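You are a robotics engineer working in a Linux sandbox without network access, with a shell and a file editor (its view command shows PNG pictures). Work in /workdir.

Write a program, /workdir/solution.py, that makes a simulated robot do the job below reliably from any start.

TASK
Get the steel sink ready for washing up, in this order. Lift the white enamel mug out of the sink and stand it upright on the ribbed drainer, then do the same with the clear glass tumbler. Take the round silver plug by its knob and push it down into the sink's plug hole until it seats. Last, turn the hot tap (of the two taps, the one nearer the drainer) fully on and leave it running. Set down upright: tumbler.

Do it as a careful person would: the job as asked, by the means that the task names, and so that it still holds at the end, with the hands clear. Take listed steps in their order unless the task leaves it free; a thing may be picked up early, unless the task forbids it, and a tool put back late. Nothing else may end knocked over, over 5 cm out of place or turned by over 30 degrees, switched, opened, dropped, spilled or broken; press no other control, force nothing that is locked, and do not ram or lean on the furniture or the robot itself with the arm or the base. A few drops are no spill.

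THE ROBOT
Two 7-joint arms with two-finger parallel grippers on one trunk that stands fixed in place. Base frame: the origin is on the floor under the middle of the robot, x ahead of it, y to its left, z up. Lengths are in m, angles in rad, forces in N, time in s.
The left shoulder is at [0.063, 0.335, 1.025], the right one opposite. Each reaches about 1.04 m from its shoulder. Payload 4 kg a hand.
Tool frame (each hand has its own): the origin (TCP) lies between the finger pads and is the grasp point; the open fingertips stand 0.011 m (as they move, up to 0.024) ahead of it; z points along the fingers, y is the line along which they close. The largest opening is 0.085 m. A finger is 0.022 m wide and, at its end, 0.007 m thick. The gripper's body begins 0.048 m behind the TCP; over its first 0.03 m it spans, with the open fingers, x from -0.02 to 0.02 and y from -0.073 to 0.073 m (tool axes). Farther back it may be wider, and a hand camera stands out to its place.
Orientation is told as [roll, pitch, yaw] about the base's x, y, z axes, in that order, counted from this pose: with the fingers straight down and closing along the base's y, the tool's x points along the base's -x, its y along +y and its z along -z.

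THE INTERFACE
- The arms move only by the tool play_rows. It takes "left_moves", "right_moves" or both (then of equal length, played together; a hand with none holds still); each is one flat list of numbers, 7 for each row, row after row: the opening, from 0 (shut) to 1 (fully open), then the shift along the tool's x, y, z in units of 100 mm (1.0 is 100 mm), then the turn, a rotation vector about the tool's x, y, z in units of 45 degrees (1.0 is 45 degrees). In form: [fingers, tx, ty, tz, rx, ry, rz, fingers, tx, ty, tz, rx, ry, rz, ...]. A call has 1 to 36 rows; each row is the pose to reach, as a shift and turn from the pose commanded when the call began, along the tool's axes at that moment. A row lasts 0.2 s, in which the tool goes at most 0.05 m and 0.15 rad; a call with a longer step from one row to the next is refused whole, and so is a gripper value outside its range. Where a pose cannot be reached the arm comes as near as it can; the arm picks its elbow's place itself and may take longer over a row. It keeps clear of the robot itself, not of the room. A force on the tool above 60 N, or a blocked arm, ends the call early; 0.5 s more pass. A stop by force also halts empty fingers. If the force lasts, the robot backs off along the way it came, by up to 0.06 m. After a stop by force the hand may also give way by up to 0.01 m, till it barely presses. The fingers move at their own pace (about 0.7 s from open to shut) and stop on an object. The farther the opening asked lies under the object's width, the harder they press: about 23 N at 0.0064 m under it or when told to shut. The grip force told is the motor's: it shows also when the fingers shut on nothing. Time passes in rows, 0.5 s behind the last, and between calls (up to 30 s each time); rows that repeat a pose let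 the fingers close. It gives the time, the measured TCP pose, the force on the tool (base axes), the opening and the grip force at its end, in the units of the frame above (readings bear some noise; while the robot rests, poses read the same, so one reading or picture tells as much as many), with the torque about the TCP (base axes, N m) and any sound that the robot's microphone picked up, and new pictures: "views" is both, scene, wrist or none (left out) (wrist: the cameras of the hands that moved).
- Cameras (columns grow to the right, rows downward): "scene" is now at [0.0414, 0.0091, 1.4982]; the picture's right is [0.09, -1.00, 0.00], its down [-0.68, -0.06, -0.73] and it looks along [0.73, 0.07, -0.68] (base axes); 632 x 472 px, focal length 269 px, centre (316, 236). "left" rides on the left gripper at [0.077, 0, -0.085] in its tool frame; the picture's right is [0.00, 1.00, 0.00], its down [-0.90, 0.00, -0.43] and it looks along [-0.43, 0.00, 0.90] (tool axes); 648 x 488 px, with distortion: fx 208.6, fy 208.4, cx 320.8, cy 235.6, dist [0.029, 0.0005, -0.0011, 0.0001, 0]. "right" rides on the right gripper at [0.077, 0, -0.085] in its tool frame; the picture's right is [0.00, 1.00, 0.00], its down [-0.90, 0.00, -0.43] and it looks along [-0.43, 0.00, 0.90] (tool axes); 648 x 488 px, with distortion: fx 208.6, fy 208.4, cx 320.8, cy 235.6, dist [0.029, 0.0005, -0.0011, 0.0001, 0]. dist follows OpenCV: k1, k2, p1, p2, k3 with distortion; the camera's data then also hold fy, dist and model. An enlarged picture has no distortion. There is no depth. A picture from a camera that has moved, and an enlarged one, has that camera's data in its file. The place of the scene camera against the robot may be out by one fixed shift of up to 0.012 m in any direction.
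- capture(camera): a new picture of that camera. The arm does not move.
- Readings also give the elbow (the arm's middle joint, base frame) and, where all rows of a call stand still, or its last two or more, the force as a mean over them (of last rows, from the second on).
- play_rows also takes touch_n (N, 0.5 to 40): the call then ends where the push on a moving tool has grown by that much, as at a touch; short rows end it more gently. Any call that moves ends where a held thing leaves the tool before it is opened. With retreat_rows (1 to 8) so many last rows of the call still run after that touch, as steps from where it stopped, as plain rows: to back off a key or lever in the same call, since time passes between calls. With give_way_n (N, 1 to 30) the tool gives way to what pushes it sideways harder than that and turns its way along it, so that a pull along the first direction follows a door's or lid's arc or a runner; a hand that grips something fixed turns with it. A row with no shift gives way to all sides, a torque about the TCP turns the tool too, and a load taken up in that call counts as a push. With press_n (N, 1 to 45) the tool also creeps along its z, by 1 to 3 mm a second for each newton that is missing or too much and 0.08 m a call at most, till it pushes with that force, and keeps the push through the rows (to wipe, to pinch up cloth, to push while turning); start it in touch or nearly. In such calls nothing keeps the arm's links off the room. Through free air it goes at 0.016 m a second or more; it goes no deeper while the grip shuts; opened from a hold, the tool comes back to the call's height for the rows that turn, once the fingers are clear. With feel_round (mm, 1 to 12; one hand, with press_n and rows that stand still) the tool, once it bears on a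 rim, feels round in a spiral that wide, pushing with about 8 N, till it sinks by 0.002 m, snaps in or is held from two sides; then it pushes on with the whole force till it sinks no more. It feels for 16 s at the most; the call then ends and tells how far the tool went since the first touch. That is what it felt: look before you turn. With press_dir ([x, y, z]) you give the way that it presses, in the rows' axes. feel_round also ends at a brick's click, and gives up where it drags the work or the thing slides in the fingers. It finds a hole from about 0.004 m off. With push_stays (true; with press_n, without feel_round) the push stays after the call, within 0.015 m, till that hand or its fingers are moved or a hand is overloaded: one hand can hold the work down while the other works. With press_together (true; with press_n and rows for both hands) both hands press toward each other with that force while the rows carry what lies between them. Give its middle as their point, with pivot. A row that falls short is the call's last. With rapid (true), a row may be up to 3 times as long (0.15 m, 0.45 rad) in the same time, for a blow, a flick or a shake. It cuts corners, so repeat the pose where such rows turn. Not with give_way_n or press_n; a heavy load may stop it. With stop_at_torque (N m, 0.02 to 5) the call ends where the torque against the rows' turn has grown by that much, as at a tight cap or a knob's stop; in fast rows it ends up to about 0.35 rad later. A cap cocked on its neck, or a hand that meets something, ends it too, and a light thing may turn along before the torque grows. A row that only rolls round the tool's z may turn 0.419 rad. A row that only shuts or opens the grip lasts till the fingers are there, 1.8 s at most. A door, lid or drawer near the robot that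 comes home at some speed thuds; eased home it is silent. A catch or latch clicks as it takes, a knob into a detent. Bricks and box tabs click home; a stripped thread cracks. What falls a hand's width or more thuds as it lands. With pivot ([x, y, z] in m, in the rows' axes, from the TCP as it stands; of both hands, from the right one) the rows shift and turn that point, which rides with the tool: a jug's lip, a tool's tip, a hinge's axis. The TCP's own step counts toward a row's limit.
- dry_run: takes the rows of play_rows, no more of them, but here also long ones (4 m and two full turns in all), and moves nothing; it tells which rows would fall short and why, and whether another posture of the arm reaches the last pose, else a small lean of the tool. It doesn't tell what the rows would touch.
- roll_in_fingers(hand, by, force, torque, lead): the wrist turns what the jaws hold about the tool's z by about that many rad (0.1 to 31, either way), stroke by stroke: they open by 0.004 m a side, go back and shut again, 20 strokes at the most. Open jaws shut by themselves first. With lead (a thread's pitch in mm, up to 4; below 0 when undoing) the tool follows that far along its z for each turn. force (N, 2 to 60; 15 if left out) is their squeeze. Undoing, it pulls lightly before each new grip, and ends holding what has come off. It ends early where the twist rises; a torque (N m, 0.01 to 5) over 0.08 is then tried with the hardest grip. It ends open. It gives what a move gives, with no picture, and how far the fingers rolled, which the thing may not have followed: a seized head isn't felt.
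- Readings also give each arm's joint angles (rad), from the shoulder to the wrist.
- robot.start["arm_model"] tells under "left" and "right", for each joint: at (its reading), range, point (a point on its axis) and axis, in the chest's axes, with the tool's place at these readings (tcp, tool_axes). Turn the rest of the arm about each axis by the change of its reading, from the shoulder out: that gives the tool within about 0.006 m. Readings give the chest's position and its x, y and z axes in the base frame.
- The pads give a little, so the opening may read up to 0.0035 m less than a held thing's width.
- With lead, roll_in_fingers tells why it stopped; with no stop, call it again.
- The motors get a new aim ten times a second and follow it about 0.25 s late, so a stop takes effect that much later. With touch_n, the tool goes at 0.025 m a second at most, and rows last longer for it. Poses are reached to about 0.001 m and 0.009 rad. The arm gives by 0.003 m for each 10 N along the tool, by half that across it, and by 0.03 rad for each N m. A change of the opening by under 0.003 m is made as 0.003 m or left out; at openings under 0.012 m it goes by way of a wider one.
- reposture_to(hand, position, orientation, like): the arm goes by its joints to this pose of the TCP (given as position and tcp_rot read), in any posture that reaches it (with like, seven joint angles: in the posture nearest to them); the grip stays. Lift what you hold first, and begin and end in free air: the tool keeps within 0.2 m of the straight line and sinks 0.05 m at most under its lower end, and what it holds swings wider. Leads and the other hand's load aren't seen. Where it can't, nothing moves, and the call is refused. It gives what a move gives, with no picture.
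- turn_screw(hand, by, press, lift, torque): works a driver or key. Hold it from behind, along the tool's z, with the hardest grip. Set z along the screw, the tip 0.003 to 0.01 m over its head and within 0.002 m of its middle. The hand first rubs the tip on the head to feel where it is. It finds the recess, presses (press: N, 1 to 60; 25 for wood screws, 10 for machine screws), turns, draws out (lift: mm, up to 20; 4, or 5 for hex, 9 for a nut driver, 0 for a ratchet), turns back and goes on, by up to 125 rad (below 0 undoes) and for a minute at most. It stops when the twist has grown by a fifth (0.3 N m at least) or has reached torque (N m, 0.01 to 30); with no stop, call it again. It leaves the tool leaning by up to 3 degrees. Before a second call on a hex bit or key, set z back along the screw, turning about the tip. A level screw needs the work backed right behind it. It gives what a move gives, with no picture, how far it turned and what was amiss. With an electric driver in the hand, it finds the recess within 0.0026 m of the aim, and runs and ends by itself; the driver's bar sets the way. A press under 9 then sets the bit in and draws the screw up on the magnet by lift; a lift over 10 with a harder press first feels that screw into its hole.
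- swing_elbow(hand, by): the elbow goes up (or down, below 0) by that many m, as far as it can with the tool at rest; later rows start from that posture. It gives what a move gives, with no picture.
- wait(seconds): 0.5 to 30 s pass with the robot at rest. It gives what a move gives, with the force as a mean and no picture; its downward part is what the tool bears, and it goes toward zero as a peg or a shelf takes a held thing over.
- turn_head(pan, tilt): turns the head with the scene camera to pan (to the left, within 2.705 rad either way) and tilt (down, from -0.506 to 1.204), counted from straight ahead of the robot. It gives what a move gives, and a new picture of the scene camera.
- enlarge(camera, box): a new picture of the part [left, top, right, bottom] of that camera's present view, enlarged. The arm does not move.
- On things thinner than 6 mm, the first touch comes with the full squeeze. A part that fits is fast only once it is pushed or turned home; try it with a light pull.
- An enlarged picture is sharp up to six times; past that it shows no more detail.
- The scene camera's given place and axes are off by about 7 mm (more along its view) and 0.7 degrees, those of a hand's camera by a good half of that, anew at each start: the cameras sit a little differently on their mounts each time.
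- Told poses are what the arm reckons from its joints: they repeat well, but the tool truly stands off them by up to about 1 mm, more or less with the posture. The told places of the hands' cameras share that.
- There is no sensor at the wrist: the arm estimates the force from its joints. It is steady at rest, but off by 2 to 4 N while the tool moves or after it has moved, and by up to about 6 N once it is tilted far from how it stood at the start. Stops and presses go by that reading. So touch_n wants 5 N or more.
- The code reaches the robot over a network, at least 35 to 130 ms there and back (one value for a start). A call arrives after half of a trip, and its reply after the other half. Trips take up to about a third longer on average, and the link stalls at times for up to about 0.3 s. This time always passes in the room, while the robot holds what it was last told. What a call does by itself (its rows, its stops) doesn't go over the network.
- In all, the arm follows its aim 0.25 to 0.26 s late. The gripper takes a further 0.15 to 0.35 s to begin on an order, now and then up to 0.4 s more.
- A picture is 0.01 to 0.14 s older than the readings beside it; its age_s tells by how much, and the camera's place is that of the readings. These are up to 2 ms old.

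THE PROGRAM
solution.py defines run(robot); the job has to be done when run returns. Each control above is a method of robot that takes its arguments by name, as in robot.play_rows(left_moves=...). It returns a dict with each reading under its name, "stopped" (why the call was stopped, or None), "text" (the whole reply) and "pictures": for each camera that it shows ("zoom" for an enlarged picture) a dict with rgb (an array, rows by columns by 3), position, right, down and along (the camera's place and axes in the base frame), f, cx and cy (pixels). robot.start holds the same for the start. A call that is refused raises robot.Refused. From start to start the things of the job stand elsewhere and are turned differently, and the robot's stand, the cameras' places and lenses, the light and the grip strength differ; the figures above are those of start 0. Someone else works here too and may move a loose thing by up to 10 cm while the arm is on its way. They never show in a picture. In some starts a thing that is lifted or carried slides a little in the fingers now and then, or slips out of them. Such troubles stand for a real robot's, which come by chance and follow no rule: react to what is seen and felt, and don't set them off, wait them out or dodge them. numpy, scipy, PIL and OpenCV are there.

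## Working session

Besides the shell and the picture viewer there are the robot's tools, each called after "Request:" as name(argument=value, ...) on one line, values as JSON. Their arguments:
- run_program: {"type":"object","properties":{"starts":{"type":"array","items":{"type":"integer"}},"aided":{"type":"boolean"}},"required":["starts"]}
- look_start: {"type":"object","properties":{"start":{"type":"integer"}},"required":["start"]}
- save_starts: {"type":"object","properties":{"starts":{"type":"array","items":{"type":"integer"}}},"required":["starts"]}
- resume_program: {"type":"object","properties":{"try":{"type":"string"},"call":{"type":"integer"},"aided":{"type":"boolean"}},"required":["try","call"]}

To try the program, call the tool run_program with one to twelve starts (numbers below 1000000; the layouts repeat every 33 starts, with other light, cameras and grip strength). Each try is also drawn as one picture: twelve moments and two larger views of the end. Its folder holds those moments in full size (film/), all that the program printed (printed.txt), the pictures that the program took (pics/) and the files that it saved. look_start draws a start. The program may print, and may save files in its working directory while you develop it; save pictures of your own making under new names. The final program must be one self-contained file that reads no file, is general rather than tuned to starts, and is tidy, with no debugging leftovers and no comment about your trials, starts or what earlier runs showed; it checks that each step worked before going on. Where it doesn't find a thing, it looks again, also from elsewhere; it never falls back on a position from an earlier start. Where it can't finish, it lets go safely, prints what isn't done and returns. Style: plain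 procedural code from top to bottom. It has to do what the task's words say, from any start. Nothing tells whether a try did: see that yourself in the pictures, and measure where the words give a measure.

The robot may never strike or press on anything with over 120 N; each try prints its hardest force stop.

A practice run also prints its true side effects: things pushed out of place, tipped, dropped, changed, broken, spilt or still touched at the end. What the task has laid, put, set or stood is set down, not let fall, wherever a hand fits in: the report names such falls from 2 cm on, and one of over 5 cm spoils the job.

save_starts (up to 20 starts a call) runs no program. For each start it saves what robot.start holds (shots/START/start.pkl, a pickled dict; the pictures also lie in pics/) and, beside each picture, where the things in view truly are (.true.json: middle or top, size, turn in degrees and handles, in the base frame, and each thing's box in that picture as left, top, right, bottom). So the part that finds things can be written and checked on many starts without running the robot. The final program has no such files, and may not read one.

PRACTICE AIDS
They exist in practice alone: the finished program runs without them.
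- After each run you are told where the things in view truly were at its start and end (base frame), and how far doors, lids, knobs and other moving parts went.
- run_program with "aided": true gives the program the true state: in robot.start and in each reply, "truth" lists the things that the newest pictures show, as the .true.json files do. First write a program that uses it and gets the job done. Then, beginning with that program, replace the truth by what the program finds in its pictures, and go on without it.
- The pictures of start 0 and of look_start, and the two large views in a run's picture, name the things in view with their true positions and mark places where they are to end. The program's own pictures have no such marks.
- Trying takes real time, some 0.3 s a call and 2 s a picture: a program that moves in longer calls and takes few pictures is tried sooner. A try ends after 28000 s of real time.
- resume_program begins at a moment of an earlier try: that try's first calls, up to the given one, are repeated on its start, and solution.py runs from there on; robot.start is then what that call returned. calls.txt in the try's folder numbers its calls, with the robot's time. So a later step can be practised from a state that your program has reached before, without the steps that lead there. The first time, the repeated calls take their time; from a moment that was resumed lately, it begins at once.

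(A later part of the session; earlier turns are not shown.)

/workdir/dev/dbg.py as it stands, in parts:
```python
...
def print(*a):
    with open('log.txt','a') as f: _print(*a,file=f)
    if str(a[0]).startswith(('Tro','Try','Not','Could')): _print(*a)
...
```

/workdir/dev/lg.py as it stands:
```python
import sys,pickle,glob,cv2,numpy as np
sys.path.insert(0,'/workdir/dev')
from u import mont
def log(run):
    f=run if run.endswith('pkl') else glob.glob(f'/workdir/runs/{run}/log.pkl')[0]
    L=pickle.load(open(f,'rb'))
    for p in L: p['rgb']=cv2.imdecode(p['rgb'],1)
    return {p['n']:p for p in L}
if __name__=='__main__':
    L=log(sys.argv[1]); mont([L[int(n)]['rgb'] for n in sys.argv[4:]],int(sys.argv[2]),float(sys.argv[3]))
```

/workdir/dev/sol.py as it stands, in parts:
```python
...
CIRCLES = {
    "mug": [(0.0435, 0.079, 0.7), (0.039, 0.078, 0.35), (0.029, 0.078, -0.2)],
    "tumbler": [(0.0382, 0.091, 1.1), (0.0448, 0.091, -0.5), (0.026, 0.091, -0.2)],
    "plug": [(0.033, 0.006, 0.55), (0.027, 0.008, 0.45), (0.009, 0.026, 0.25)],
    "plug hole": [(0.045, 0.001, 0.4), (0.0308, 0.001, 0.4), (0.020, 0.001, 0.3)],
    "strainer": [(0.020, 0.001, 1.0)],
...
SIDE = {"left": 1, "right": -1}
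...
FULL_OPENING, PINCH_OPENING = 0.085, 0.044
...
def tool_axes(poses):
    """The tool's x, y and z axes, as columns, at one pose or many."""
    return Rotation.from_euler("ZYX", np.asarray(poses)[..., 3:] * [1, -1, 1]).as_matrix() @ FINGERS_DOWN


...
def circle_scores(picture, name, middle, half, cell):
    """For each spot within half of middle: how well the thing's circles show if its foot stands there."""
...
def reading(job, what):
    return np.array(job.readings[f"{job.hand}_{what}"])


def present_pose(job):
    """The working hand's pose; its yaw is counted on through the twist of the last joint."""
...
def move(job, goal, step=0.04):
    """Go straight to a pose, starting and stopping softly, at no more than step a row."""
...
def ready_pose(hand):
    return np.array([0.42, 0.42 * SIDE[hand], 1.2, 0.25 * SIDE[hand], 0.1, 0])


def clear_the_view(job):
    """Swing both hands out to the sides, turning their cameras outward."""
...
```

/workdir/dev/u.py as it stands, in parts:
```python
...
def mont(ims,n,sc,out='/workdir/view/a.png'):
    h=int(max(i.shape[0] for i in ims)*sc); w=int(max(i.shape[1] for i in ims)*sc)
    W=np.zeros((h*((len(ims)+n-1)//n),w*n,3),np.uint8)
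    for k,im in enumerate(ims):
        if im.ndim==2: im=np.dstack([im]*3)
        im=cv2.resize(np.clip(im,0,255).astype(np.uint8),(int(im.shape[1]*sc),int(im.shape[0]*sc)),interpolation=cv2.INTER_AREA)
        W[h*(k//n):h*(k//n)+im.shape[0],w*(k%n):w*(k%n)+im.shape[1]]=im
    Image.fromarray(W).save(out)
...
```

```bash
cd /workdir; grep -n -B14 -A6 -m1 "^Trouble" runs/027_start1/log.txt | cut -c1-260; echo; grep -h "  swing" runs/027_*/log.txt | wc -l;  grep -h "  swing" runs/027_start1/log.txt | cut -c1-170; grep -c "leant" runs/027_*/log.txt
```

```text
180-  415 locate pic#212 plug [ 0.6028 -0.1341  0.617 ] 0.03 -> (0.766, [ 0.6012 -0.1368  0.617 ]) ERR [ 1.2 -5.8 -3.5] tilt 140 yaw 178.0
181-  415 fit_upturned_plug (pic#212) [ 0.6012 -0.1368  0.617 ] 0.015 -> (0.4798, [ 0.6052 -0.1378  0.617 ], 2.094) 
182-  415 is_look_alike pic#212 plug [ 0.6012 -0.1368  0.617 ] -> True 
183-  415 inspect plug [ 0.6028 -0.1341  0.617 ] -> False None
184-  418 locate pic#214 plug [0.8944 0.0063 0.617 ] 0.03 -> (0.3646, [0.89  0.007 0.617]) ERR [290.  138.   -3.5] tilt 140 yaw 178.0
185-  418 inspect plug [0.8944 0.0063 0.617 ] -> False None
186-  453 fit_upturned_plug (pic#226, pic#231, pic#233) [ 0.7072 -0.2253  0.617 ] 0.26 -> (0.3699, [ 0.6072 -0.1373  0.617 ], 2.007) 
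187-  464 fit_upturned_plug (pic#235, pic#237) [ 0.6072 -0.1373  0.617 ] 0.02 -> (0.2632, [ 0.6042 -0.1383  0.617 ], 2.007) 
188-  464 plan_turn_over [ 0.6042 -0.1383  0.617 ] 2.007 arr(9, 3) -> {cost=2.365 hand=right held=[0.    0.    0.006] take=[ 0.6033 -0.1362  0.6455  2.0071 -0.4     0.    ] put=[ 0.8245 -0.1279  0.6457  0.6981  1.1     0.    ]} 
189-  472 feel_toward [ 0.6033 -0.1362  0.6455  2.0071 -0.4     0.    ] 7 0.005 -> False at [ 0.6037 -0.1362  0.6458  2.0056 -0.403   0.002 ] F [-0.9 -1.1  0.7] w 0.0852 el 1.1809
190-  474 set_fingers 0 -> None at [ 0.6036 -0.1361  0.6461  2.0056 -0.398   0.    ] F [-1.5 -1.   0.5] w 0.0676 el 1.182
191-    carry 241 476 [0.6039, -0.1358, 0.6862] 0.0676 27.0
192-  ! call 242 ['the right upper arm leant on something, up to 144 N', 'stopped in row 35 (right hand): the arm was blocked (upper arm on something outside); the commanded pose is now the measured one']
193-    carry 242 484 [0.8372, -0.1307, 0.7173] 0.0676 26.6
194:Trouble: stopped in row 35 (right hand): the arm was blocked (upper arm on something outside); the commanded pose is now the measured one.
195-  ! call 243 ['the right upper arm leant on something, up to 143 N', 'stopped in row 1 (right hand): the arm was blocked (upper arm on something outside); the commanded pose is now the measured one']
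196-    carry 243 485 [0.8608, -0.1294, 0.798] 0.0676 26.6
197-Trouble: stopped in row 1 (right hand): the arm was blocked (upper arm on something outside); the commanded pose is now the measured one.
198-  ! call 244 ['the right upper arm leant on something, up to 141 N', 'stopped in row 1 (right hand): the arm was blocked (upper arm on something outside); the commanded pose is now the measured one']
199-    carry 244 486 [0.873, -0.1332, 0.8659] 0.0676 27.2
200-Trouble: stopped in row 1 (right hand): the arm was blocked (upper arm on something outside); the commanded pose is now the measured one.

106
  swing 144 3.8 right by 0.104 got 0.102 tcp moved 0.0007 [ 0.7263 -0.2348  0.7507  1.0466  0.901   0.004 ] 
  swing 152 1.7 right by 0.033 got 0.028 tcp moved 0.0005 [ 0.5609 -0.1667  0.7586 -0.2756 -0.576  -0.    ] load
  swing 185 3.8 right by 0.103 got 0.099 tcp moved 0.0015 [ 0.7248 -0.2359  0.7513  1.0506  0.895  -0.004 ] 
  swing 193 1.8 right by 0.034 got 0.030 tcp moved 0.0005 [ 0.5696 -0.164   0.7711 -0.3246 -0.518   0.002 ] load
  swing 249 3.9 right by 0.198 got 0.191 tcp moved 0.0009 [ 0.8781 -0.1487  1.0686  2.2316  0.69   -1.649 ] 
runs/027_start1/log.txt:5
runs/027_start11/log.txt:0
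runs/027_start12/log.txt:0
runs/027_start19/log.txt:0
runs/027_start31/log.txt:0
runs/027_start6/log.txt:0
```

View /workdir/runs/027_start1/film.png

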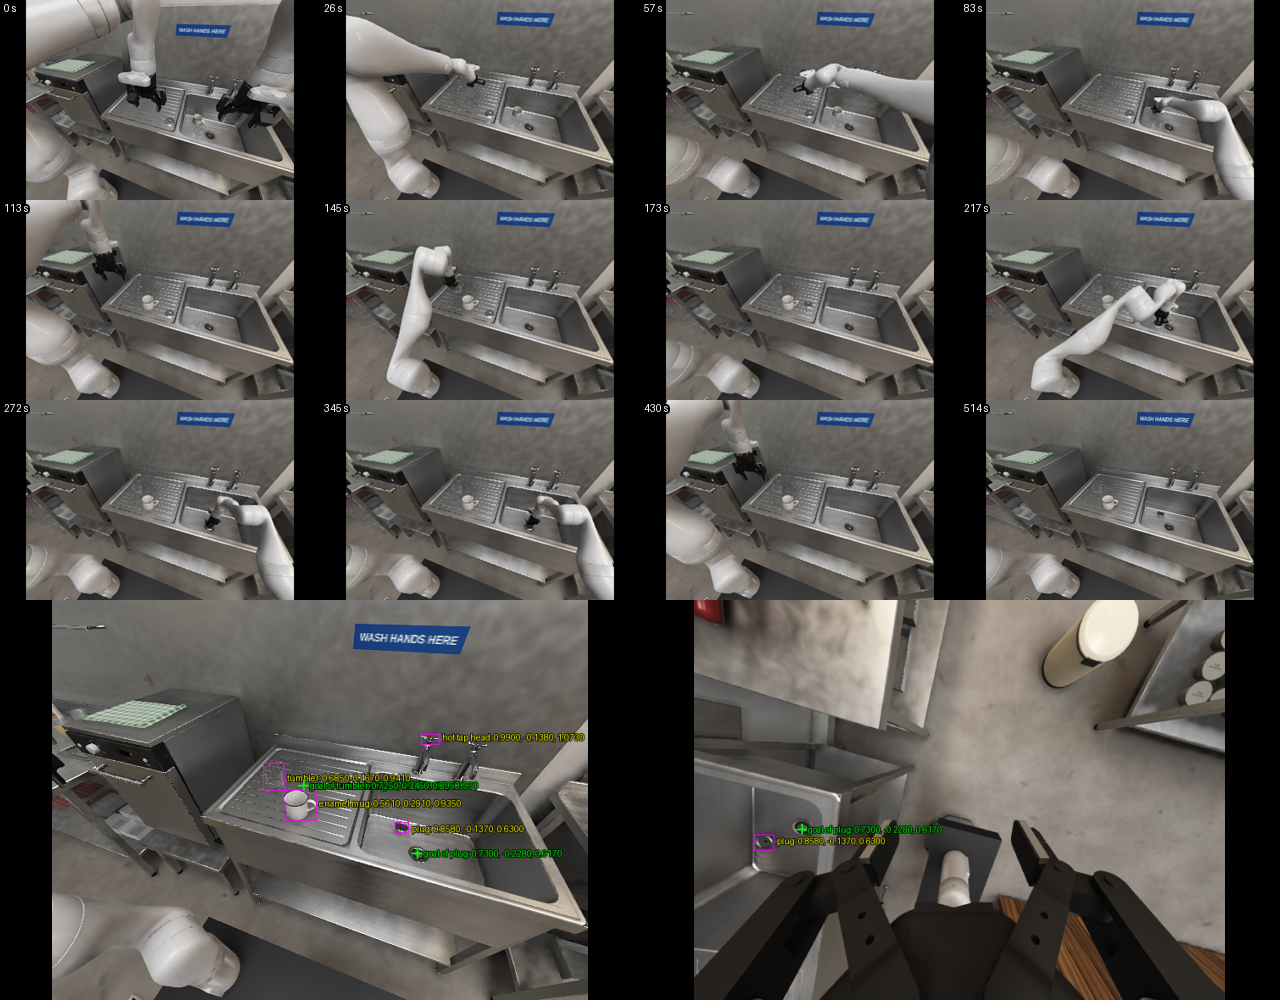

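```bash
cd /workdir && echo == 11; grep -n -B12 -m2 "^Trouble" runs/027_start11/log.txt | grep -E "fit_upturned_plug \(pic#[0-9]+, |Trouble|tilt" | cut -c1-200; echo == 19; awk '/Try: drop 0/{f=1} f' runs/027_start19/log.txt | grep -E "Trouble|plan_carry|plan_turn|feel_toward|swing|! call|inspect.*True" | cut -c1-275 | head -48
```

```text
== 11
127-  327 locate pic#162 plug [ 0.7301 -0.1252  0.617 ] 0.03 -> (0.8372, [ 0.7209 -0.1286  0.617 ]) ERR [ 5.9 63.4 -3.5] tilt 138 yaw 95.0
130-  332 locate pic#166 plug [ 0.7325 -0.1264  0.617 ] 0.03 -> (0.8397, [ 0.7209 -0.1283  0.617 ]) ERR [ 5.9 63.7 -3.5] tilt 138 yaw 95.0
133-  335 locate pic#168 plug [0.8909 0.1016 0.617 ] 0.03 -> (0.2888, [0.8915 0.1047 0.617 ]) ERR [176.5 296.7  -3.5] tilt 138 yaw 95.0
135-  370 fit_upturned_plug (pic#179, pic#184, pic#186) [ 0.6953 -0.1288  0.617 ] 0.26 -> (0.334, [ 0.7213 -0.1898  0.617 ], 3.491) 
136-  378 fit_upturned_plug (pic#188, pic#190) [ 0.7213 -0.1898  0.617 ] 0.02 -> (0.2309, [ 0.7233 -0.1938  0.617 ], 3.229) 
137-  394 fit_upturned_plug (pic#195, pic#197, pic#199) [0.721  0.4426 0.895 ] 0.26 -> (0.1478, [0.593  0.5716 0.895 ], 1.047) 
138-  403 fit_upturned_plug (pic#201, pic#203) [0.593  0.5716 0.895 ] 0.02 -> (0.09352, [0.587  0.5636 0.895 ], 3.491) 
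139:Trouble: the plug is not to be seen anywhere.
144-  434 locate pic#223 plug [ 0.7325 -0.1276  0.617 ] 0.03 -> (0.8432, [ 0.7207 -0.1288  0.617 ]) ERR [ 5.7 63.2 -3.5] tilt 138 yaw 95.0
147-  436 locate pic#225 plug [0.8897 0.1004 0.617 ] 0.03 -> (0.2811, [0.892  0.1047 0.617 ]) ERR [177.  296.7  -3.5] tilt 138 yaw 95.0
149-  443 fit_upturned_plug (pic#227, pic#229, pic#231) [ 0.6953 -0.1288  0.617 ] 0.26 -> (0.3746, [ 0.7213 -0.1908  0.617 ], 3.491) 
150-  451 fit_upturned_plug (pic#233, pic#235) [ 0.7213 -0.1908  0.617 ] 0.02 -> (0.2291, [ 0.7223 -0.1928  0.617 ], 3.403) 
151-  468 fit_upturned_plug (pic#240, pic#242, pic#244) [0.721  0.4426 0.895 ] 0.26 -> (0.1508, [0.593  0.5716 0.895 ], 1.047) 
153-  477 fit_upturned_plug (pic#247, pic#249) [0.593  0.5716 0.895 ] 0.02 -> (0.1233, [0.603  0.5516 0.895 ], 4.625) 
154:Trouble: the plug is not to be seen anywhere.
== 19
  430 inspect plug [ 0.7292 -0.1777  0.617 ] -> True {foot=[ 0.729  -0.1777  0.617 ] handle=None}
  swing 220 5.1 right by 0.096 got 0.091 tcp moved 0.0003 [ 0.7227 -0.1852  0.7519  0.8676  0.897   0.002 ] 
  443 feel_toward [ 0.7225 -0.1854  0.6516  0.8727  0.9     0.    ] 7 0.005 -> False at [ 0.7221 -0.1856  0.6516  0.8636  0.895   0.007 ] F [ 0.1 -1.1 -0.1] w 0.0449 el 1.138
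  swing 228 1.5 right by 0.037 got 0.023 tcp moved 0.0002 [ 0.6267 -0.0572  0.7678 -0.8096 -0.22    0.007 ] load
  swing 230 1.6 right by 0.106 got 0.029 tcp moved 0.0001 [ 0.5826  0.0035  0.8048  4.6666 -0.754  -0.007 ] load
  ! call 231 ['heard: thud']
Trouble: there is no clear way for the hand.
  470 feel_toward [ 0.5826  0.0035  0.8644  4.6686 -0.752  -0.005 ] 20 0.005 -> False at [ 0.5831  0.0032  0.864  -1.6146 -0.752  -0.005 ] F [ 1.6  0.3 -1.2] w 0.0848 el 1.1999
  swing 236 0.9 right by 0.215 got 0.012 tcp moved 0.0004 [ 0.5828 -0.0334  0.8174  1.0926 -0.11   -0.002 ] 
  swing 239 3.2 right by 0.102 got 0.098 tcp moved 0.0004 [ 0.6325 -0.0974  1.0644 -0.0156  0.15    0.003 ] 
  swing 244 2.0 right by 0.037 got 0.035 tcp moved 0.0004 [ 0.6508 -0.1694  0.8085 -0.0196 -0.      0.002 ] 
  swing 247 1.6 right by 0.025 got 0.021 tcp moved 0.0005 [ 0.5812 -0.0117  0.798   0.5166  0.152  -0.004 ] 
  494 inspect plug [0.6381 0.0597 0.617 ] -> True {foot=[0.6378 0.0473 0.617 ] handle=None}
  494 plan_carry plug [0.6378 0.0473 0.617 ] [[ 0.729  -0.1777  0.617 ]] [0.] 0.3 -> None 
  494 plan_carry plug [0.6378 0.0473 0.617 ] arr(10, 3) arr(10,) 1.05 -> {cost=1.02 hand=right held=[-0.0164  0.      0.0322] take=[0.6353 0.0405 0.6524 1.2217 0.675  0.    ] put=[ 0.6751 -0.0339  0.6524  1.0472  0.675   0.    ] spot=[ 0.6788 -0.0276  0.617 ]} 
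  swing 250 0.9 right by 0.236 got 0.001 tcp moved 0.0009 [ 0.636   0.0384  0.7529  1.2046  0.677  -0.007 ] 
  swing 253 1.2 right by 0.235 got 0.046 tcp moved 0.0007 [ 0.6353  0.0389  0.7531  1.2066  0.676  -0.007 ] 
  swing 255 0.9 right by 0.188 got 0.008 tcp moved 0.0009 [ 0.6363  0.0393  0.7323  1.2066  0.677  -0.007 ] 
  swing 257 1.0 right by 0.196 got 0.022 tcp moved 0.0005 [ 0.637   0.0389  0.7116  1.2066  0.676  -0.007 ] 
  swing 259 0.9 right by 0.178 got 0.006 tcp moved 0.0006 [ 0.6369  0.0393  0.7063  1.2066  0.676  -0.007 ] 
  swing 261 0.8 right by 0.172 got 0.007 tcp moved 0.0017 [ 0.6368  0.039   0.7023  1.2066  0.676  -0.007 ] 
Trouble: the hand fell short of its pose.
  swing 264 2.4 right by 0.099 got 0.090 tcp moved 0.0009 [ 0.5671 -0.0351  0.8503  0.5116  0.007   0.    ] 
  519 inspect plug [0.6387 0.0481 0.617 ] -> True {foot=[0.6384 0.0482 0.617 ] handle=None}
  519 plan_carry plug [0.6384 0.0482 0.617 ] [[ 0.729  -0.1777  0.617 ]] [0.] 0.3 -> None 
  519 plan_carry plug [0.6384 0.0482 0.617 ] arr(10, 3) arr(10,) 1.05 -> {cost=1.197 hand=right held=[-0.0114  0.      0.0342] take=[0.6349 0.0452 0.6527 0.6981 0.45   0.    ] put=[ 0.6752 -0.0306  0.6527  0.6981  0.45    0.    ] spot=[ 0.6788 -0.0276  0.617 ]} 
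  525 feel_toward [0.638  0.0443 0.6527 0.6981 0.45   0.    ] 7 0.005 -> True at [ 0.6376  0.0442  0.6687  0.6976  0.457  -0.    ] F [ 1.1 -0.5  1. ] w 0.0449 el 1.196
Trouble: the hand met something on its way down.
  529 feel_toward [0.6358 0.0439 0.7287 0.6966 0.45   0.003 ] 20 0.005 -> False at [0.6357 0.0437 0.7276 0.6966 0.448  0.003 ] F [ 0.6  0.  -2. ] w 0.0449 el 1.231
  swing 276 1.7 right by 0.030 got 0.027 tcp moved 0.0005 [ 0.573   0.0096  0.8092  0.5076  0.003  -0.002 ] 
  534 inspect plug [0.6415 0.0473 0.617 ] -> True {foot=[0.6395 0.051  0.617 ] handle=None}
  534 plan_carry plug [0.6395 0.051  0.617 ] [[ 0.729  -0.1777  0.617 ]] [0.] 0.3 -> None 
  534 plan_carry plug [0.6395 0.051  0.617 ] arr(10, 3) arr(10,) 1.05 -> {cost=1.317 hand=right held=[-0.0208  0.      0.0294] take=[0.6378 0.0411 0.6516 1.3963 0.9    0.    ] put=[ 0.677  -0.0375  0.6516  1.3963  0.9     0.    ] spot=[ 0.6788 -0.0276  0.617 ]} 
  swing 281 0.9 right by 0.210 got 0.008 tcp moved 0.0006 [ 0.6255  0.0343  0.7668  1.2196  0.716  -0.002 ] 
  swing 283 0.9 right by 0.221 got 0.017 tcp moved 0.0002 [0.625  0.0349 0.7667 1.2166 0.722  0.003 ] 
  swing 285 1.0 right by 0.225 got 0.023 tcp moved 0.0002 [ 0.6253  0.0345  0.7666  1.2236  0.728  -0.006 ] 
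  swing 287 1.0 right by 0.221 got 0.021 tcp moved 0.0005 [ 0.6253  0.0346  0.7655  1.2236  0.74   -0.009 ] 
  swing 289 1.0 right by 0.220 got 0.015 tcp moved 0.0003 [ 0.6261  0.0352  0.7655  1.2256  0.74   -0.009 ] 
Trouble: the hand fell short of its pose.
  swing 292 3.0 right by 0.133 got 0.128 tcp moved 0.0005 [ 0.583  -0.0206  0.7986  0.5136  0.156   0.003 ] 
  556 inspect plug [0.6395 0.051  0.617 ] -> True {foot=[0.6394 0.0496 0.617 ] handle=None}
  556 plan_carry plug [0.6394 0.0496 0.617 ] [[ 0.729  -0.1777  0.617 ]] [0.] 0.3 -> None 
  556 plan_carry plug [0.6394 0.0496 0.617 ] arr(10, 3) arr(10,) 1.05 -> {cost=1.366 hand=left held=[-0.0096  0.      0.0346] take=[0.6361 0.0477 0.6527 0.5236 0.375  0.    ] put=[ 0.6752 -0.0263  0.6527 -0.3491  0.375   0.    ] spot=[ 0.6788 -0.0276  0.617 ]} 
  swing 296 2.0 right by 0.035 got 0.031 tcp moved 0.0006 [ 0.4194 -0.4187  1.2016 -0.2496  0.099  -0.005 ] 
  swing 298 1.8 right by 0.047 got 0.044 tcp moved 0.0003 [ 0.1496 -0.6793  1.2187 -1.3036  0.197   0.005 ] 
  580 feel_toward [0.6385 0.0472 0.6527 0.5236 0.375  0.    ] 7 0.005 -> True at [ 0.6383  0.0462  0.6684  0.5246  0.375  -0.    ] F [-1.3 -0.3  1.8] w 0.0449 el 1.1871
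Trouble: the hand met something on its way down.
  584 feel_toward [ 0.6384  0.0461  0.7285  0.5246  0.375  -0.    ] 20 0.005 -> False at [ 0.6384  0.0459  0.7289  0.5246  0.375  -0.002 ] F [0.6 0.2 0.5] w 0.0449 el 1.229
```

```bash
cd /workdir && echo == 12; grep -B6 -A2 "hand met" runs/027_start12/log.txt | cut -c1-250; echo == 6;  grep -B6 -A4 -E "Trouble|setup" runs/027_start6/log.txt | cut -c1-250; python3 - <<'E'
import re,glob,numpy as np
for f in sorted(glob.glob('/workdir/runs/027_*/log.txt')):
    T=open(f).read().split('Done: seat the plug')[0]
    print(f[-18:],re.findall(r'swing \d+ [\d.]+ \w+ by ([\d.]+) got ([-\d.]+)',T))
E
```

```text
== 12
  242 plan_carry plug [0.5842 0.5271 0.617 ] [[0.7485 0.3548 0.617 ]] [0.] 0.3 -> None 
  242 plan_carry plug [0.5842 0.5271 0.617 ] arr(12, 3) arr(12,) 1.05 -> {cost=1.128 hand=left held=[-0.018   0.      0.0313] take=[0.5894 0.5208 0.6522 2.2689 0.75   0.    ] put=[0.4018 0.5534 0.9302 1.3963 0.75   0.    ] spot=[0.4032 0.5614 0.895 ]
  swing 135 1.5 left by 0.028 got 0.003 tcp moved 0.0007 [ 0.5894  0.5212  0.7518  2.2706  0.749  -0.009 ] 
  248 locate pic#136 plug [0.5842 0.5271 0.617 ] 0.02 -> (0.6046, [0.583  0.5269 0.617 ]) ERR [-5.   5.9 -3.5] tilt 140 yaw 68.0
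  250 locate pic#138 plug [0.583  0.5269 0.617 ] 0.02 -> (0.6388, [0.5815 0.5223 0.617 ]) ERR [-6.5  2.3 -3.5] tilt 140 yaw 68.0
  251 feel_toward [0.5867 0.516  0.6522 2.2689 0.75   0.    ] 7 0.005 -> True at [0.5876 0.5188 0.6692 2.2666 0.752  0.007 ] F [-0.4  1.3  2.3] w 0.0439 el 1.066
Trouble: the hand met something on its way down.
  252 set_fingers 0.044 -> None at [0.5876 0.5189 0.6693 2.2666 0.752  0.007 ] F [-0.3  1.3  1.8] w 0.0439 el 1.066
  255 feel_toward [0.5876 0.5189 0.7293 2.2666 0.752  0.007 ] 20 0.005 -> False at [0.5878 0.519  0.7285 2.2666 0.752  0.007 ] F [ 0.3 -1.5  0.8] w 0.0439 el 1.1109
== 6
  swing 192 1.8 right by 0.029 got 0.025 tcp moved 0.0004 [ 0.6983 -0.272   0.7404 -0.8236 -0.044  -0.    ] load
    carry 193 366 [0.6786, -0.2614, 0.7769] 0.0199 43.3
  swing 194 1.5 right by 0.090 got 0.014 tcp moved 0.0001 [ 0.6786 -0.2614  0.7769  4.0446 -0.752  -0.005 ] load
  ! call 195 ['heard: thud']
    carry 195 369 [0.6787, -0.2613, 0.7768] 0.0851 0.0
  369 set_fingers 0.085 -> None at [ 0.6787 -0.2613  0.7768  4.0456 -0.75   -0.005 ] F [ 1.4 -1.8  2.6] w 0.0851 el 1.2001
Trouble: there is no clear way for the hand.
  372 set_fingers 0.085 -> None at [ 0.6787 -0.2613  0.7768  4.0456 -0.75   -0.005 ] F [ 1.4 -1.8  2.6] w 0.0851 el 1.2001
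  375 feel_toward [ 0.6787 -0.2613  0.8368  4.0456 -0.75   -0.005 ] 20 0.005 -> False at [ 0.6781 -0.2614  0.8369 -2.2376 -0.75   -0.003 ] F [ 2.4 -1.1  2.4] w 0.0851 el 1.217
  swing 200 2.7 right by 0.115 got 0.110 tcp moved 0.0006 [ 0.6239 -0.2343  0.8089  0.0036  0.007   0.002 ] 
  384 locate pic#201 plug [ 0.7004 -0.2335  0.617 ] 0.03 -> (0.7309, [ 0.7314 -0.264   0.617 ]) ERR [ 104.4 -180.     0.5] tilt 0 yaw -112.0
--
  439 inspect plug [ 0.7314 -0.2769  0.617 ] -> True {foot=[ 0.7314 -0.2769  0.617 ] handle=None}
  swing 238 0.9 right by 0.233 got 0.008 tcp moved 0.0010 [ 0.705  -0.2841  0.7679  0.7366  0.634   0.002 ] 
  swing 240 0.9 right by 0.230 got 0.006 tcp moved 0.0004 [ 0.7052 -0.284   0.7684  0.7376  0.634   0.002 ] 
  swing 242 0.9 right by 0.232 got 0.006 tcp moved 0.0004 [ 0.7052 -0.284   0.7685  0.7416  0.641  -0.004 ] 
  swing 244 1.0 right by 0.232 got 0.009 tcp moved 0.0003 [ 0.7053 -0.284   0.7675  0.7416  0.641  -0.004 ] 
  swing 246 0.9 right by 0.230 got 0.009 tcp moved 0.0006 [ 0.7054 -0.284   0.7677  0.7416  0.641  -0.004 ] 
Try: setup the hand fell short of its pose
  452 set_fingers 0.044 -> None at [ 0.7056 -0.285   0.7679  0.7416  0.641  -0.005 ] F [ 2.  -1.2  2.7] w 0.0444 el 1.057
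  swing 249 3.0 right by 0.133 got 0.128 tcp moved 0.0001 [ 0.654  -0.278   0.8093  0.0106 -0.      0.007 ] 
  459 set_fingers 0.085 -> None at [ 0.654  -0.2782  0.8093  0.0106 -0.      0.005 ] F [-1.6  1.3  0.5] w 0.0851 el 1.283
  459 locate pic#251 plug [ 0.7314 -0.2769  0.617 ] 0.03 -> (0.9936, [ 0.7319 -0.2769  0.617 ]) ERR [1.9 1.1 0.5] tilt 0 yaw -82.0
027_start1/log.txt []
27_start11/log.txt []
27_start12/log.txt [('0.092', '0.001'), ('0.093', '0.053'), ('0.096', '0.091'), ('0.040', '0.035')]
27_start19/log.txt []
27_start31/log.txt [('0.039', '0.035')]
027_start6/log.txt [('0.027', '0.021')]
```

```bash
cd /workdir && awk '/Try: drop 0/{f=1} f' runs/027_start19/log.txt | grep -E "locate|fit_upt" | cut -c1-175 | sed -n '6,26p'; python3 - <<'E'
import re,glob,numpy as np
up=[];ok=[]
for f in sorted(glob.glob('/workdir/runs/02[4-7]_*/log.txt')):
    Ls=open(f).read().split('\n')
    for i,l in enumerate(Ls):
        m=re.search(r'fit_upturned_plug \(pic#(\d+)\) .*-> \(([-\d.]+)',l)
        if m:
            t=re.search(r'\(([\d.]+), .*ERR \[([^\]]*)\] tilt (\d+)',Ls[i-1])
            if t and np.hypot(*np.array(t[2].split(),float)[:2])<20: (up if int(t[3])>60 else ok).append((float(m[2]),float(t[1]),f.split('/')[3],m[1]))
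print('upturned',sorted(up)[:14],len(up)); print('upright',sorted(ok)[-8:],len(ok)); print('upright low scores',sorted(ok,key=lambda r:r[1])[:6]); print('upturned hi scores',sorted(up,key=lambda r:r[1])[-6:])
E
```

```text
  490 locate pic#245 plug [ 0.7269 -0.1707  0.617 ] 0.03 -> (0.8813, [ 0.7383 -0.18    0.617 ]) ERR [  97.3 -226.     0.5] tilt 180 yaw 18.0
  494 locate pic#248 plug [0.6381 0.0597 0.617 ] 0.03 -> (0.8965, [0.6378 0.0473 0.617 ]) ERR [-3.2  1.3  0.5] tilt 180 yaw 18.0
  494 fit_upturned_plug (pic#248) [0.6378 0.0473 0.617 ] 0.015 -> (0.05628, [0.6318 0.0413 0.617 ], 0.3491) 
  500 locate pic#251 plug [0.6378 0.0473 0.617 ] 0.02 -> (0.9, [0.6387 0.0481 0.617 ]) ERR [-2.3  2.1  0.5] tilt 180 yaw 18.0
  519 locate pic#267 plug [0.6387 0.0481 0.617 ] 0.03 -> (0.9587, [0.6384 0.0482 0.617 ]) ERR [-2.6  2.2  0.5] tilt 180 yaw 18.0
  519 fit_upturned_plug (pic#267) [0.6384 0.0482 0.617 ] 0.015 -> (0.1645, [0.6304 0.0422 0.617 ], 0.2618) 
  522 locate pic#269 plug [0.6384 0.0482 0.617 ] 0.02 -> (0.8175, [0.6374 0.0456 0.617 ]) ERR [-3.6 -0.4  0.5] tilt 180 yaw 18.0
  524 locate pic#271 plug [0.6374 0.0456 0.617 ] 0.02 -> (0.7492, [0.6415 0.0473 0.617 ]) ERR [0.5 1.3 0.5] tilt 180 yaw 18.0
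  534 locate pic#278 plug [0.6415 0.0473 0.617 ] 0.03 -> (0.9503, [0.6395 0.051  0.617 ]) ERR [-2.5  3.   0.5] tilt 180 yaw 18.0
  534 fit_upturned_plug (pic#278) [0.6395 0.051  0.617 ] 0.015 -> (0.1558, [0.6325 0.044  0.617 ], 0.2618) 
  556 locate pic#294 plug [0.6395 0.051  0.617 ] 0.03 -> (0.861, [0.6394 0.0496 0.617 ]) ERR [-2.6  1.6  0.5] tilt 180 yaw 18.0
  556 fit_upturned_plug (pic#294) [0.6394 0.0496 0.617 ] 0.015 -> (0.06136, [0.6394 0.0396 0.617 ], 4.102) 
  576 locate pic#302 plug [0.6394 0.0496 0.617 ] 0.02 -> (0.8084, [0.6411 0.0467 0.617 ]) ERR [-0.9 -1.3  0.5] tilt 180 yaw 18.0
  578 locate pic#304 plug [0.6411 0.0467 0.617 ] 0.02 -> (0.7285, [0.6418 0.0491 0.617 ]) ERR [-0.2  1.1  0.5] tilt 180 yaw 18.0
  587 locate pic#310 plug [0.6418 0.0491 0.617 ] 0.03 -> (0.9528, [0.642  0.0494 0.617 ]) ERR [-1.   1.4  0.5] tilt 180 yaw 18.0
  587 fit_upturned_plug (pic#310) [0.642  0.0494 0.617 ] 0.015 -> (0.1979, [0.634  0.0434 0.617 ], 0.2618) 
  592 locate pic#313 plug [0.642  0.0494 0.617 ] 0.02 -> (0.8664, [0.641  0.0497 0.617 ]) ERR [-2.   1.7  0.5] tilt 180 yaw 18.0
  594 locate pic#315 plug [0.641  0.0497 0.617 ] 0.02 -> (0.832, [0.6449 0.0512 0.617 ]) ERR [1.9 3.2 0.5] tilt 180 yaw 18.0
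  604 locate pic#321 plug [0.6449 0.0512 0.617 ] 0.03 -> (0.9225, [0.6424 0.0479 0.617 ]) ERR [-2.6 -0.1  0.5] tilt 180 yaw 18.0
  604 fit_upturned_plug (pic#321) [0.6424 0.0479 0.617 ] 0.015 -> (0.03453, [0.6444 0.0369 0.617 ], 4.363) 
  637 locate pic#341 plug [0.6424 0.0479 0.617 ] 0.03 -> (0.9462, [0.6419 0.0494 0.617 ]) ERR [-3.1  1.4  0.5] tilt 180 yaw 18.0
upturned [(0.03453, 0.9225, '027_start19', '321'), (0.05628, 0.8965, '027_start19', '248'), (0.06136, 0.861, '027_start19', '294'), (0.1457, 0.9462, '027_start19', '341'), (0.1553, 0.9539, '027_start19', '375'), (0.1558, 0.9503, '027_start19', '278'), (0.1645, 0.9587, '027_start19', '267'), (0.1711, 0.9646, '027_start19', '357'), (0.1979, 0.9528, '027_start19', '310'), (0.2633, 0.6755, '027_start12', '133'), (0.3608, 0.6374, '027_start12', '144'), (0.4458, 0.6601, '026_start12', '151'), (0.4511, 0.744, '027_start1', '206'), (0.4583, 0.6266, '027_start31', '133')] 21
upright [(0.159, 0.8637, '027_start19', '19'), (0.1625, 0.8825, '025_start118', '19'), (0.1658, 0.8622, '026_start19', '19'), (0.1672, 1.037, '024_start139', '59'), (0.1796, 0.9374, '027_start12', '219'), (0.1851, 1.045, '024_start139', '70'), (0.1898, 1.11, '027_start31', '203'), (0.1967, 1.045, '027_start31', '171')] 133
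upright low scores [(0.1498, 0.8108, '027_start12', '22'), (0.125, 0.8156, '026_start12', '19'), (0.118, 0.8157, '026_start12', '76'), (0.06951, 0.8226, '026_start31', '19'), (0.06137, 0.8239, '027_start31', '19'), (0.06267, 0.826, '026_start31', '72')]
upturned hi scores [(0.1457, 0.9462, '027_start19', '341'), (0.1558, 0.9503, '027_start19', '278'), (0.1979, 0.9528, '027_start19', '310'), (0.1553, 0.9539, '027_start19', '375'), (0.1645, 0.9587, '027_start19', '267'), (0.1711, 0.9646, '027_start19', '357')]
```

```bash
cd /workdir && python3 - <<'E'
import sys; sys.path.insert(0,'dev')
from lg import *
L=log('027_start19'); M=log('027_start12'); N=log('027_start11')
mont([L[248]['rgb'],L[267]['rgb'],L[321]['rgb'],L[19]['rgb'],M[133]['rgb'],N[188]['rgb'],N[190]['rgb'],M[219]['rgb']],4,.5)
E
```

```text
(no output)
```

View /workdir/view/a.png

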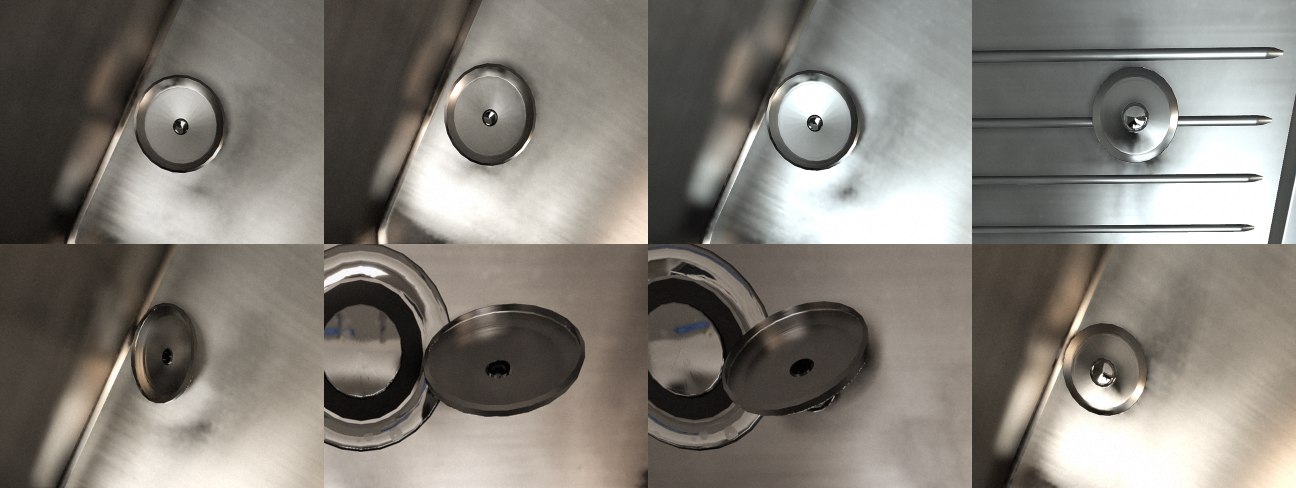

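```bash
cd /workdir && cat > dev/t15.py <<'E'
import sys,re; sys.path.insert(0,'/workdir/dev')
from lg import *
from sol import *
import sol
CIRCLES['knob']=[(0.009,0.026,1.)]
for r in (4,5,6): CIRCLES['r%d'%r]=[(r/1000,0.02,1.)]
R=[]
for f in sorted(glob.glob('/workdir/runs/02[1-7]_*/log.pkl')):
    run=f.split('/')[-2]; T=open(f[:-3]+'txt').read().split('\n'); L=None
    for i,l in enumerate(T):
        m=re.search(r'is_look_alike pic#(\d+) plug \[([^\]]*)\] -> False',l)
        if not m: continue
        L=L or log(run); p=L[int(m[1])]; p={**p,'position':p['position']+tool_axes(p['pose'])@p['shift']}
        foot=np.array(m[2].split(),float); t=[re.search(r'tilt (\d+)',x) for x in T[i-2:i]]; t=[int(x[1]) for x in t if x]
        R.append((t[0] if t else 0,*[round(float(circle_scores(p,n,foot,.006,.0004).max()),2) for n in('knob','r4','r5','r6')],run,m[1]))
print(len(R))
for r in R:
    if r[0]>20: print(r)
U=[r for r in R if r[0]<=20]
print('upright: lowest knob',sorted(U,key=lambda r:r[1])[:4]); print('highest r5-knob',sorted(U,key=lambda r:r[3]-r[1])[-4:])
E
python3 dev/t15.py
```

```text
273
(140, 0.27, 0.59, 0.57, 0.41, '027_start12', '133')
(180, 0.2, 0.59, 0.72, 0.92, '027_start19', '248')
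(180, 0.22, 0.52, 0.82, 0.97, '027_start19', '267')
(180, 0.21, 0.55, 0.76, 0.96, '027_start19', '278')
(180, 0.18, 0.61, 0.75, 0.94, '027_start19', '294')
(180, 0.23, 0.5, 0.77, 0.96, '027_start19', '310')
(180, 0.16, 0.6, 0.76, 0.95, '027_start19', '321')
(180, 0.23, 0.51, 0.79, 0.97, '027_start19', '341')
(180, 0.23, 0.5, 0.79, 0.97, '027_start19', '357')
(180, 0.23, 0.51, 0.8, 0.97, '027_start19', '375')
upright: lowest knob [(0, 0.65, 0.52, 0.46, 0.39, '023_start130', '19'), (0, 0.67, 0.54, 0.59, 0.49, '027_start1', '163'), (0, 0.71, 0.6, 0.51, 0.51, '026_start31', '19'), (0, 0.72, 0.56, 0.5, 0.42, '023_start130', '84')]
highest r5-knob [(0, 0.86, 0.64, 0.68, 0.5, '023_start127', '108'), (0, 0.86, 0.66, 0.69, 0.57, '026_start6', '178'), (0, 0.8, 0.59, 0.68, 0.52, '027_start12', '219'), (0, 0.67, 0.54, 0.59, 0.49, '027_start1', '163')]
```

```bash
cd /workdir; grep -B3 -A2 -E "swing .* by 0.09[236]" runs/027_start12/log.txt | head -24 | cut -c1-220; cat > dev/exp5.py <<'E'

def run(robot):
    np.set_printoptions(precision=2,suppress=True,linewidth=200)
    job = SimpleNamespace(robot=robot, readings=robot.start, hand=None, load=None, missed={h:[] for h in SIDE}, opening=dict.fromkeys(SIDE, FULL_OPENING))
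    clear_the_view(job); job.hand='right'
    for name,pose in (('ready',ready_pose('right')),('lean.7',np.array([.55,-.42,1.2,-.2,.7,0])),('lean1.1',np.array([.66,-.42,1.25,-.15,1.1,0]))):
        move(job,pose); q=reading(job,'joint angles'); print(name,q)
        for like in ([*q[:4],2.9,-q[5],q[6]-2.9],[*robot.start['right_joint angles'][:6],0]):
            t=job.readings['clock']
            try:
                job.readings=robot.reposture_to(hand='right',position=reading(job,'position').tolist(),orientation=reading(job,'tcp_rot').tolist(),like=[float(x) for x in like])
                print('  ->',reading(job,'joint angles'),present_pose(job),round(job.readings['clock']-t,1),job.readings['stopped'])
            except robot.Refused as e: print('  refused',e)
E
cat dev/sol.py dev/exp5.py > solution.py
```

```text
  16 match_sink pic#None [0.3556 0.603  0.902 ] 1.1 0.008 arr(81,) -> (0.5707, [0.7302 0.3496 0.7937]) 
  swing 9 0.8 left by 0.092 got 0.001 tcp moved 0.0007 [0.444  0.7662 1.0614 0.8396 0.788  0.002 ] 
  swing 12 1.5 left by 0.093 got 0.053 tcp moved 0.0011 [0.4871 0.729  1.06   0.7526 0.794  0.002 ] 
  28 camera_shift pic#13 [0.4866 0.73   1.0599] arr(3, 3) 0.0851 -> (0.4575, [-0.0065 -0.0036  0.0006]) 
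  swing 15 3.0 left by 0.096 got 0.091 tcp moved 0.0008 [ 0.3935  0.393   1.2196  0.7926  0.457  -0.    ] 
  34 match_sink pic#16 [0.5237 0.5246 0.902 ] 0.75 0.003 arr(33,) -> (0.5028, [0.7496 0.3562 0.7849]) 
  43 locate pic#22 plug [0.2673 0.543  0.895 ] 0.03 -> (0.8108, [0.268  0.5425 0.895 ]) ERR [1.  0.5 0.5] tilt 0 yaw -98.0
```

Request:
run_program(starts=[1], aided=true)

```text
start 1: the program ran to its end; ended at 94 s after 13 calls; force stops 0; side effects: none; picture: runs/028_start1/film.png
truly, at the start (base frame, m): enamel mug middle [0.843, -0.109, 0.657], turned -120.0 degrees; catering sink drainer top [0.725, 0.345, 0.895], turned -90.0 degrees; tumbler middle [0.671, -0.107, 0.663], turned 177.0 degrees; plug middle [0.536, 0.131, 0.908], turned 58.0 degrees; catering sink plug hole top [0.73, -0.228, 0.617], turned -90.0 degrees; hot tap head middle [0.99, -0.138, 1.073], turned to 0.0 degrees (shut 0.0, open 85.0)
truly, at the end (base frame, m): enamel mug middle [0.843, -0.109, 0.657], turned -120.0 degrees; catering sink drainer top [0.725, 0.345, 0.895], turned -90.0 degrees; tumbler middle [0.671, -0.107, 0.663], turned 177.0 degrees; plug middle [0.536, 0.131, 0.908], turned 58.0 degrees; catering sink plug hole top [0.73, -0.228, 0.617], turned -90.0 degrees; hot tap head middle [0.99, -0.138, 1.073], turned to 0.0 degrees (shut 0.0, open 85.0); cold tap head middle [0.99, -0.318, 1.073], turned to 0.0 degrees (shut 0.0, open 85.0)
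truly, parts that move: hot tap head turns from 0 (shut) to 85 (open) degrees: 0 at the start, 0 to 0 on the way, 0 at the end; cold tap head turns from 0 (shut) to 85 (open) degrees: 0 at the start, 0 to 0 on the way, 0 at the end
ready [-0.02  0.07  0.25  1.31 -0.01  1.67  0.02]
  -> [ 0.65  0.08  0.99  1.33  3.07 -1.67 -3.05] [ 0.42 -0.42  1.2  -0.24  0.1  -0.01] 14.8 None
  -> [ 0.07  0.06  0.34  1.32 -0.02  1.66  0.02] [ 0.42 -0.42  1.2  -0.25  0.11 -0.  ] 15.5 None
lean.7 [ 0.11 -0.04  0.27  1.64  0.04  0.85 -0.04]
  -> [ 1.42  0.29  2.01  1.65  2.57 -0.98 -2.65] [ 0.55 -0.42  1.2  -0.2   0.7   0.01] 10.0 None
  -> [ 0.07 -0.04  0.23  1.64  0.03  0.84 -0.05] [ 0.55 -0.42  1.2  -0.21  0.7   0.01] 10.0 None
lean1.1 [ 0.06  0.05  0.22  1.69 -0.04  0.31  0.03]
  -> [ 0.21  0.05  0.38  1.7   3.04 -0.31 -3.04] [ 0.66 -0.42  1.25 -0.13  1.09 -0.02] 9.7 None
  -> [-0.22  0.06 -0.07  1.68  0.03  0.31 -0.02] [ 0.66 -0.42  1.25 -0.12  1.09 -0.03] 9.6 None
```

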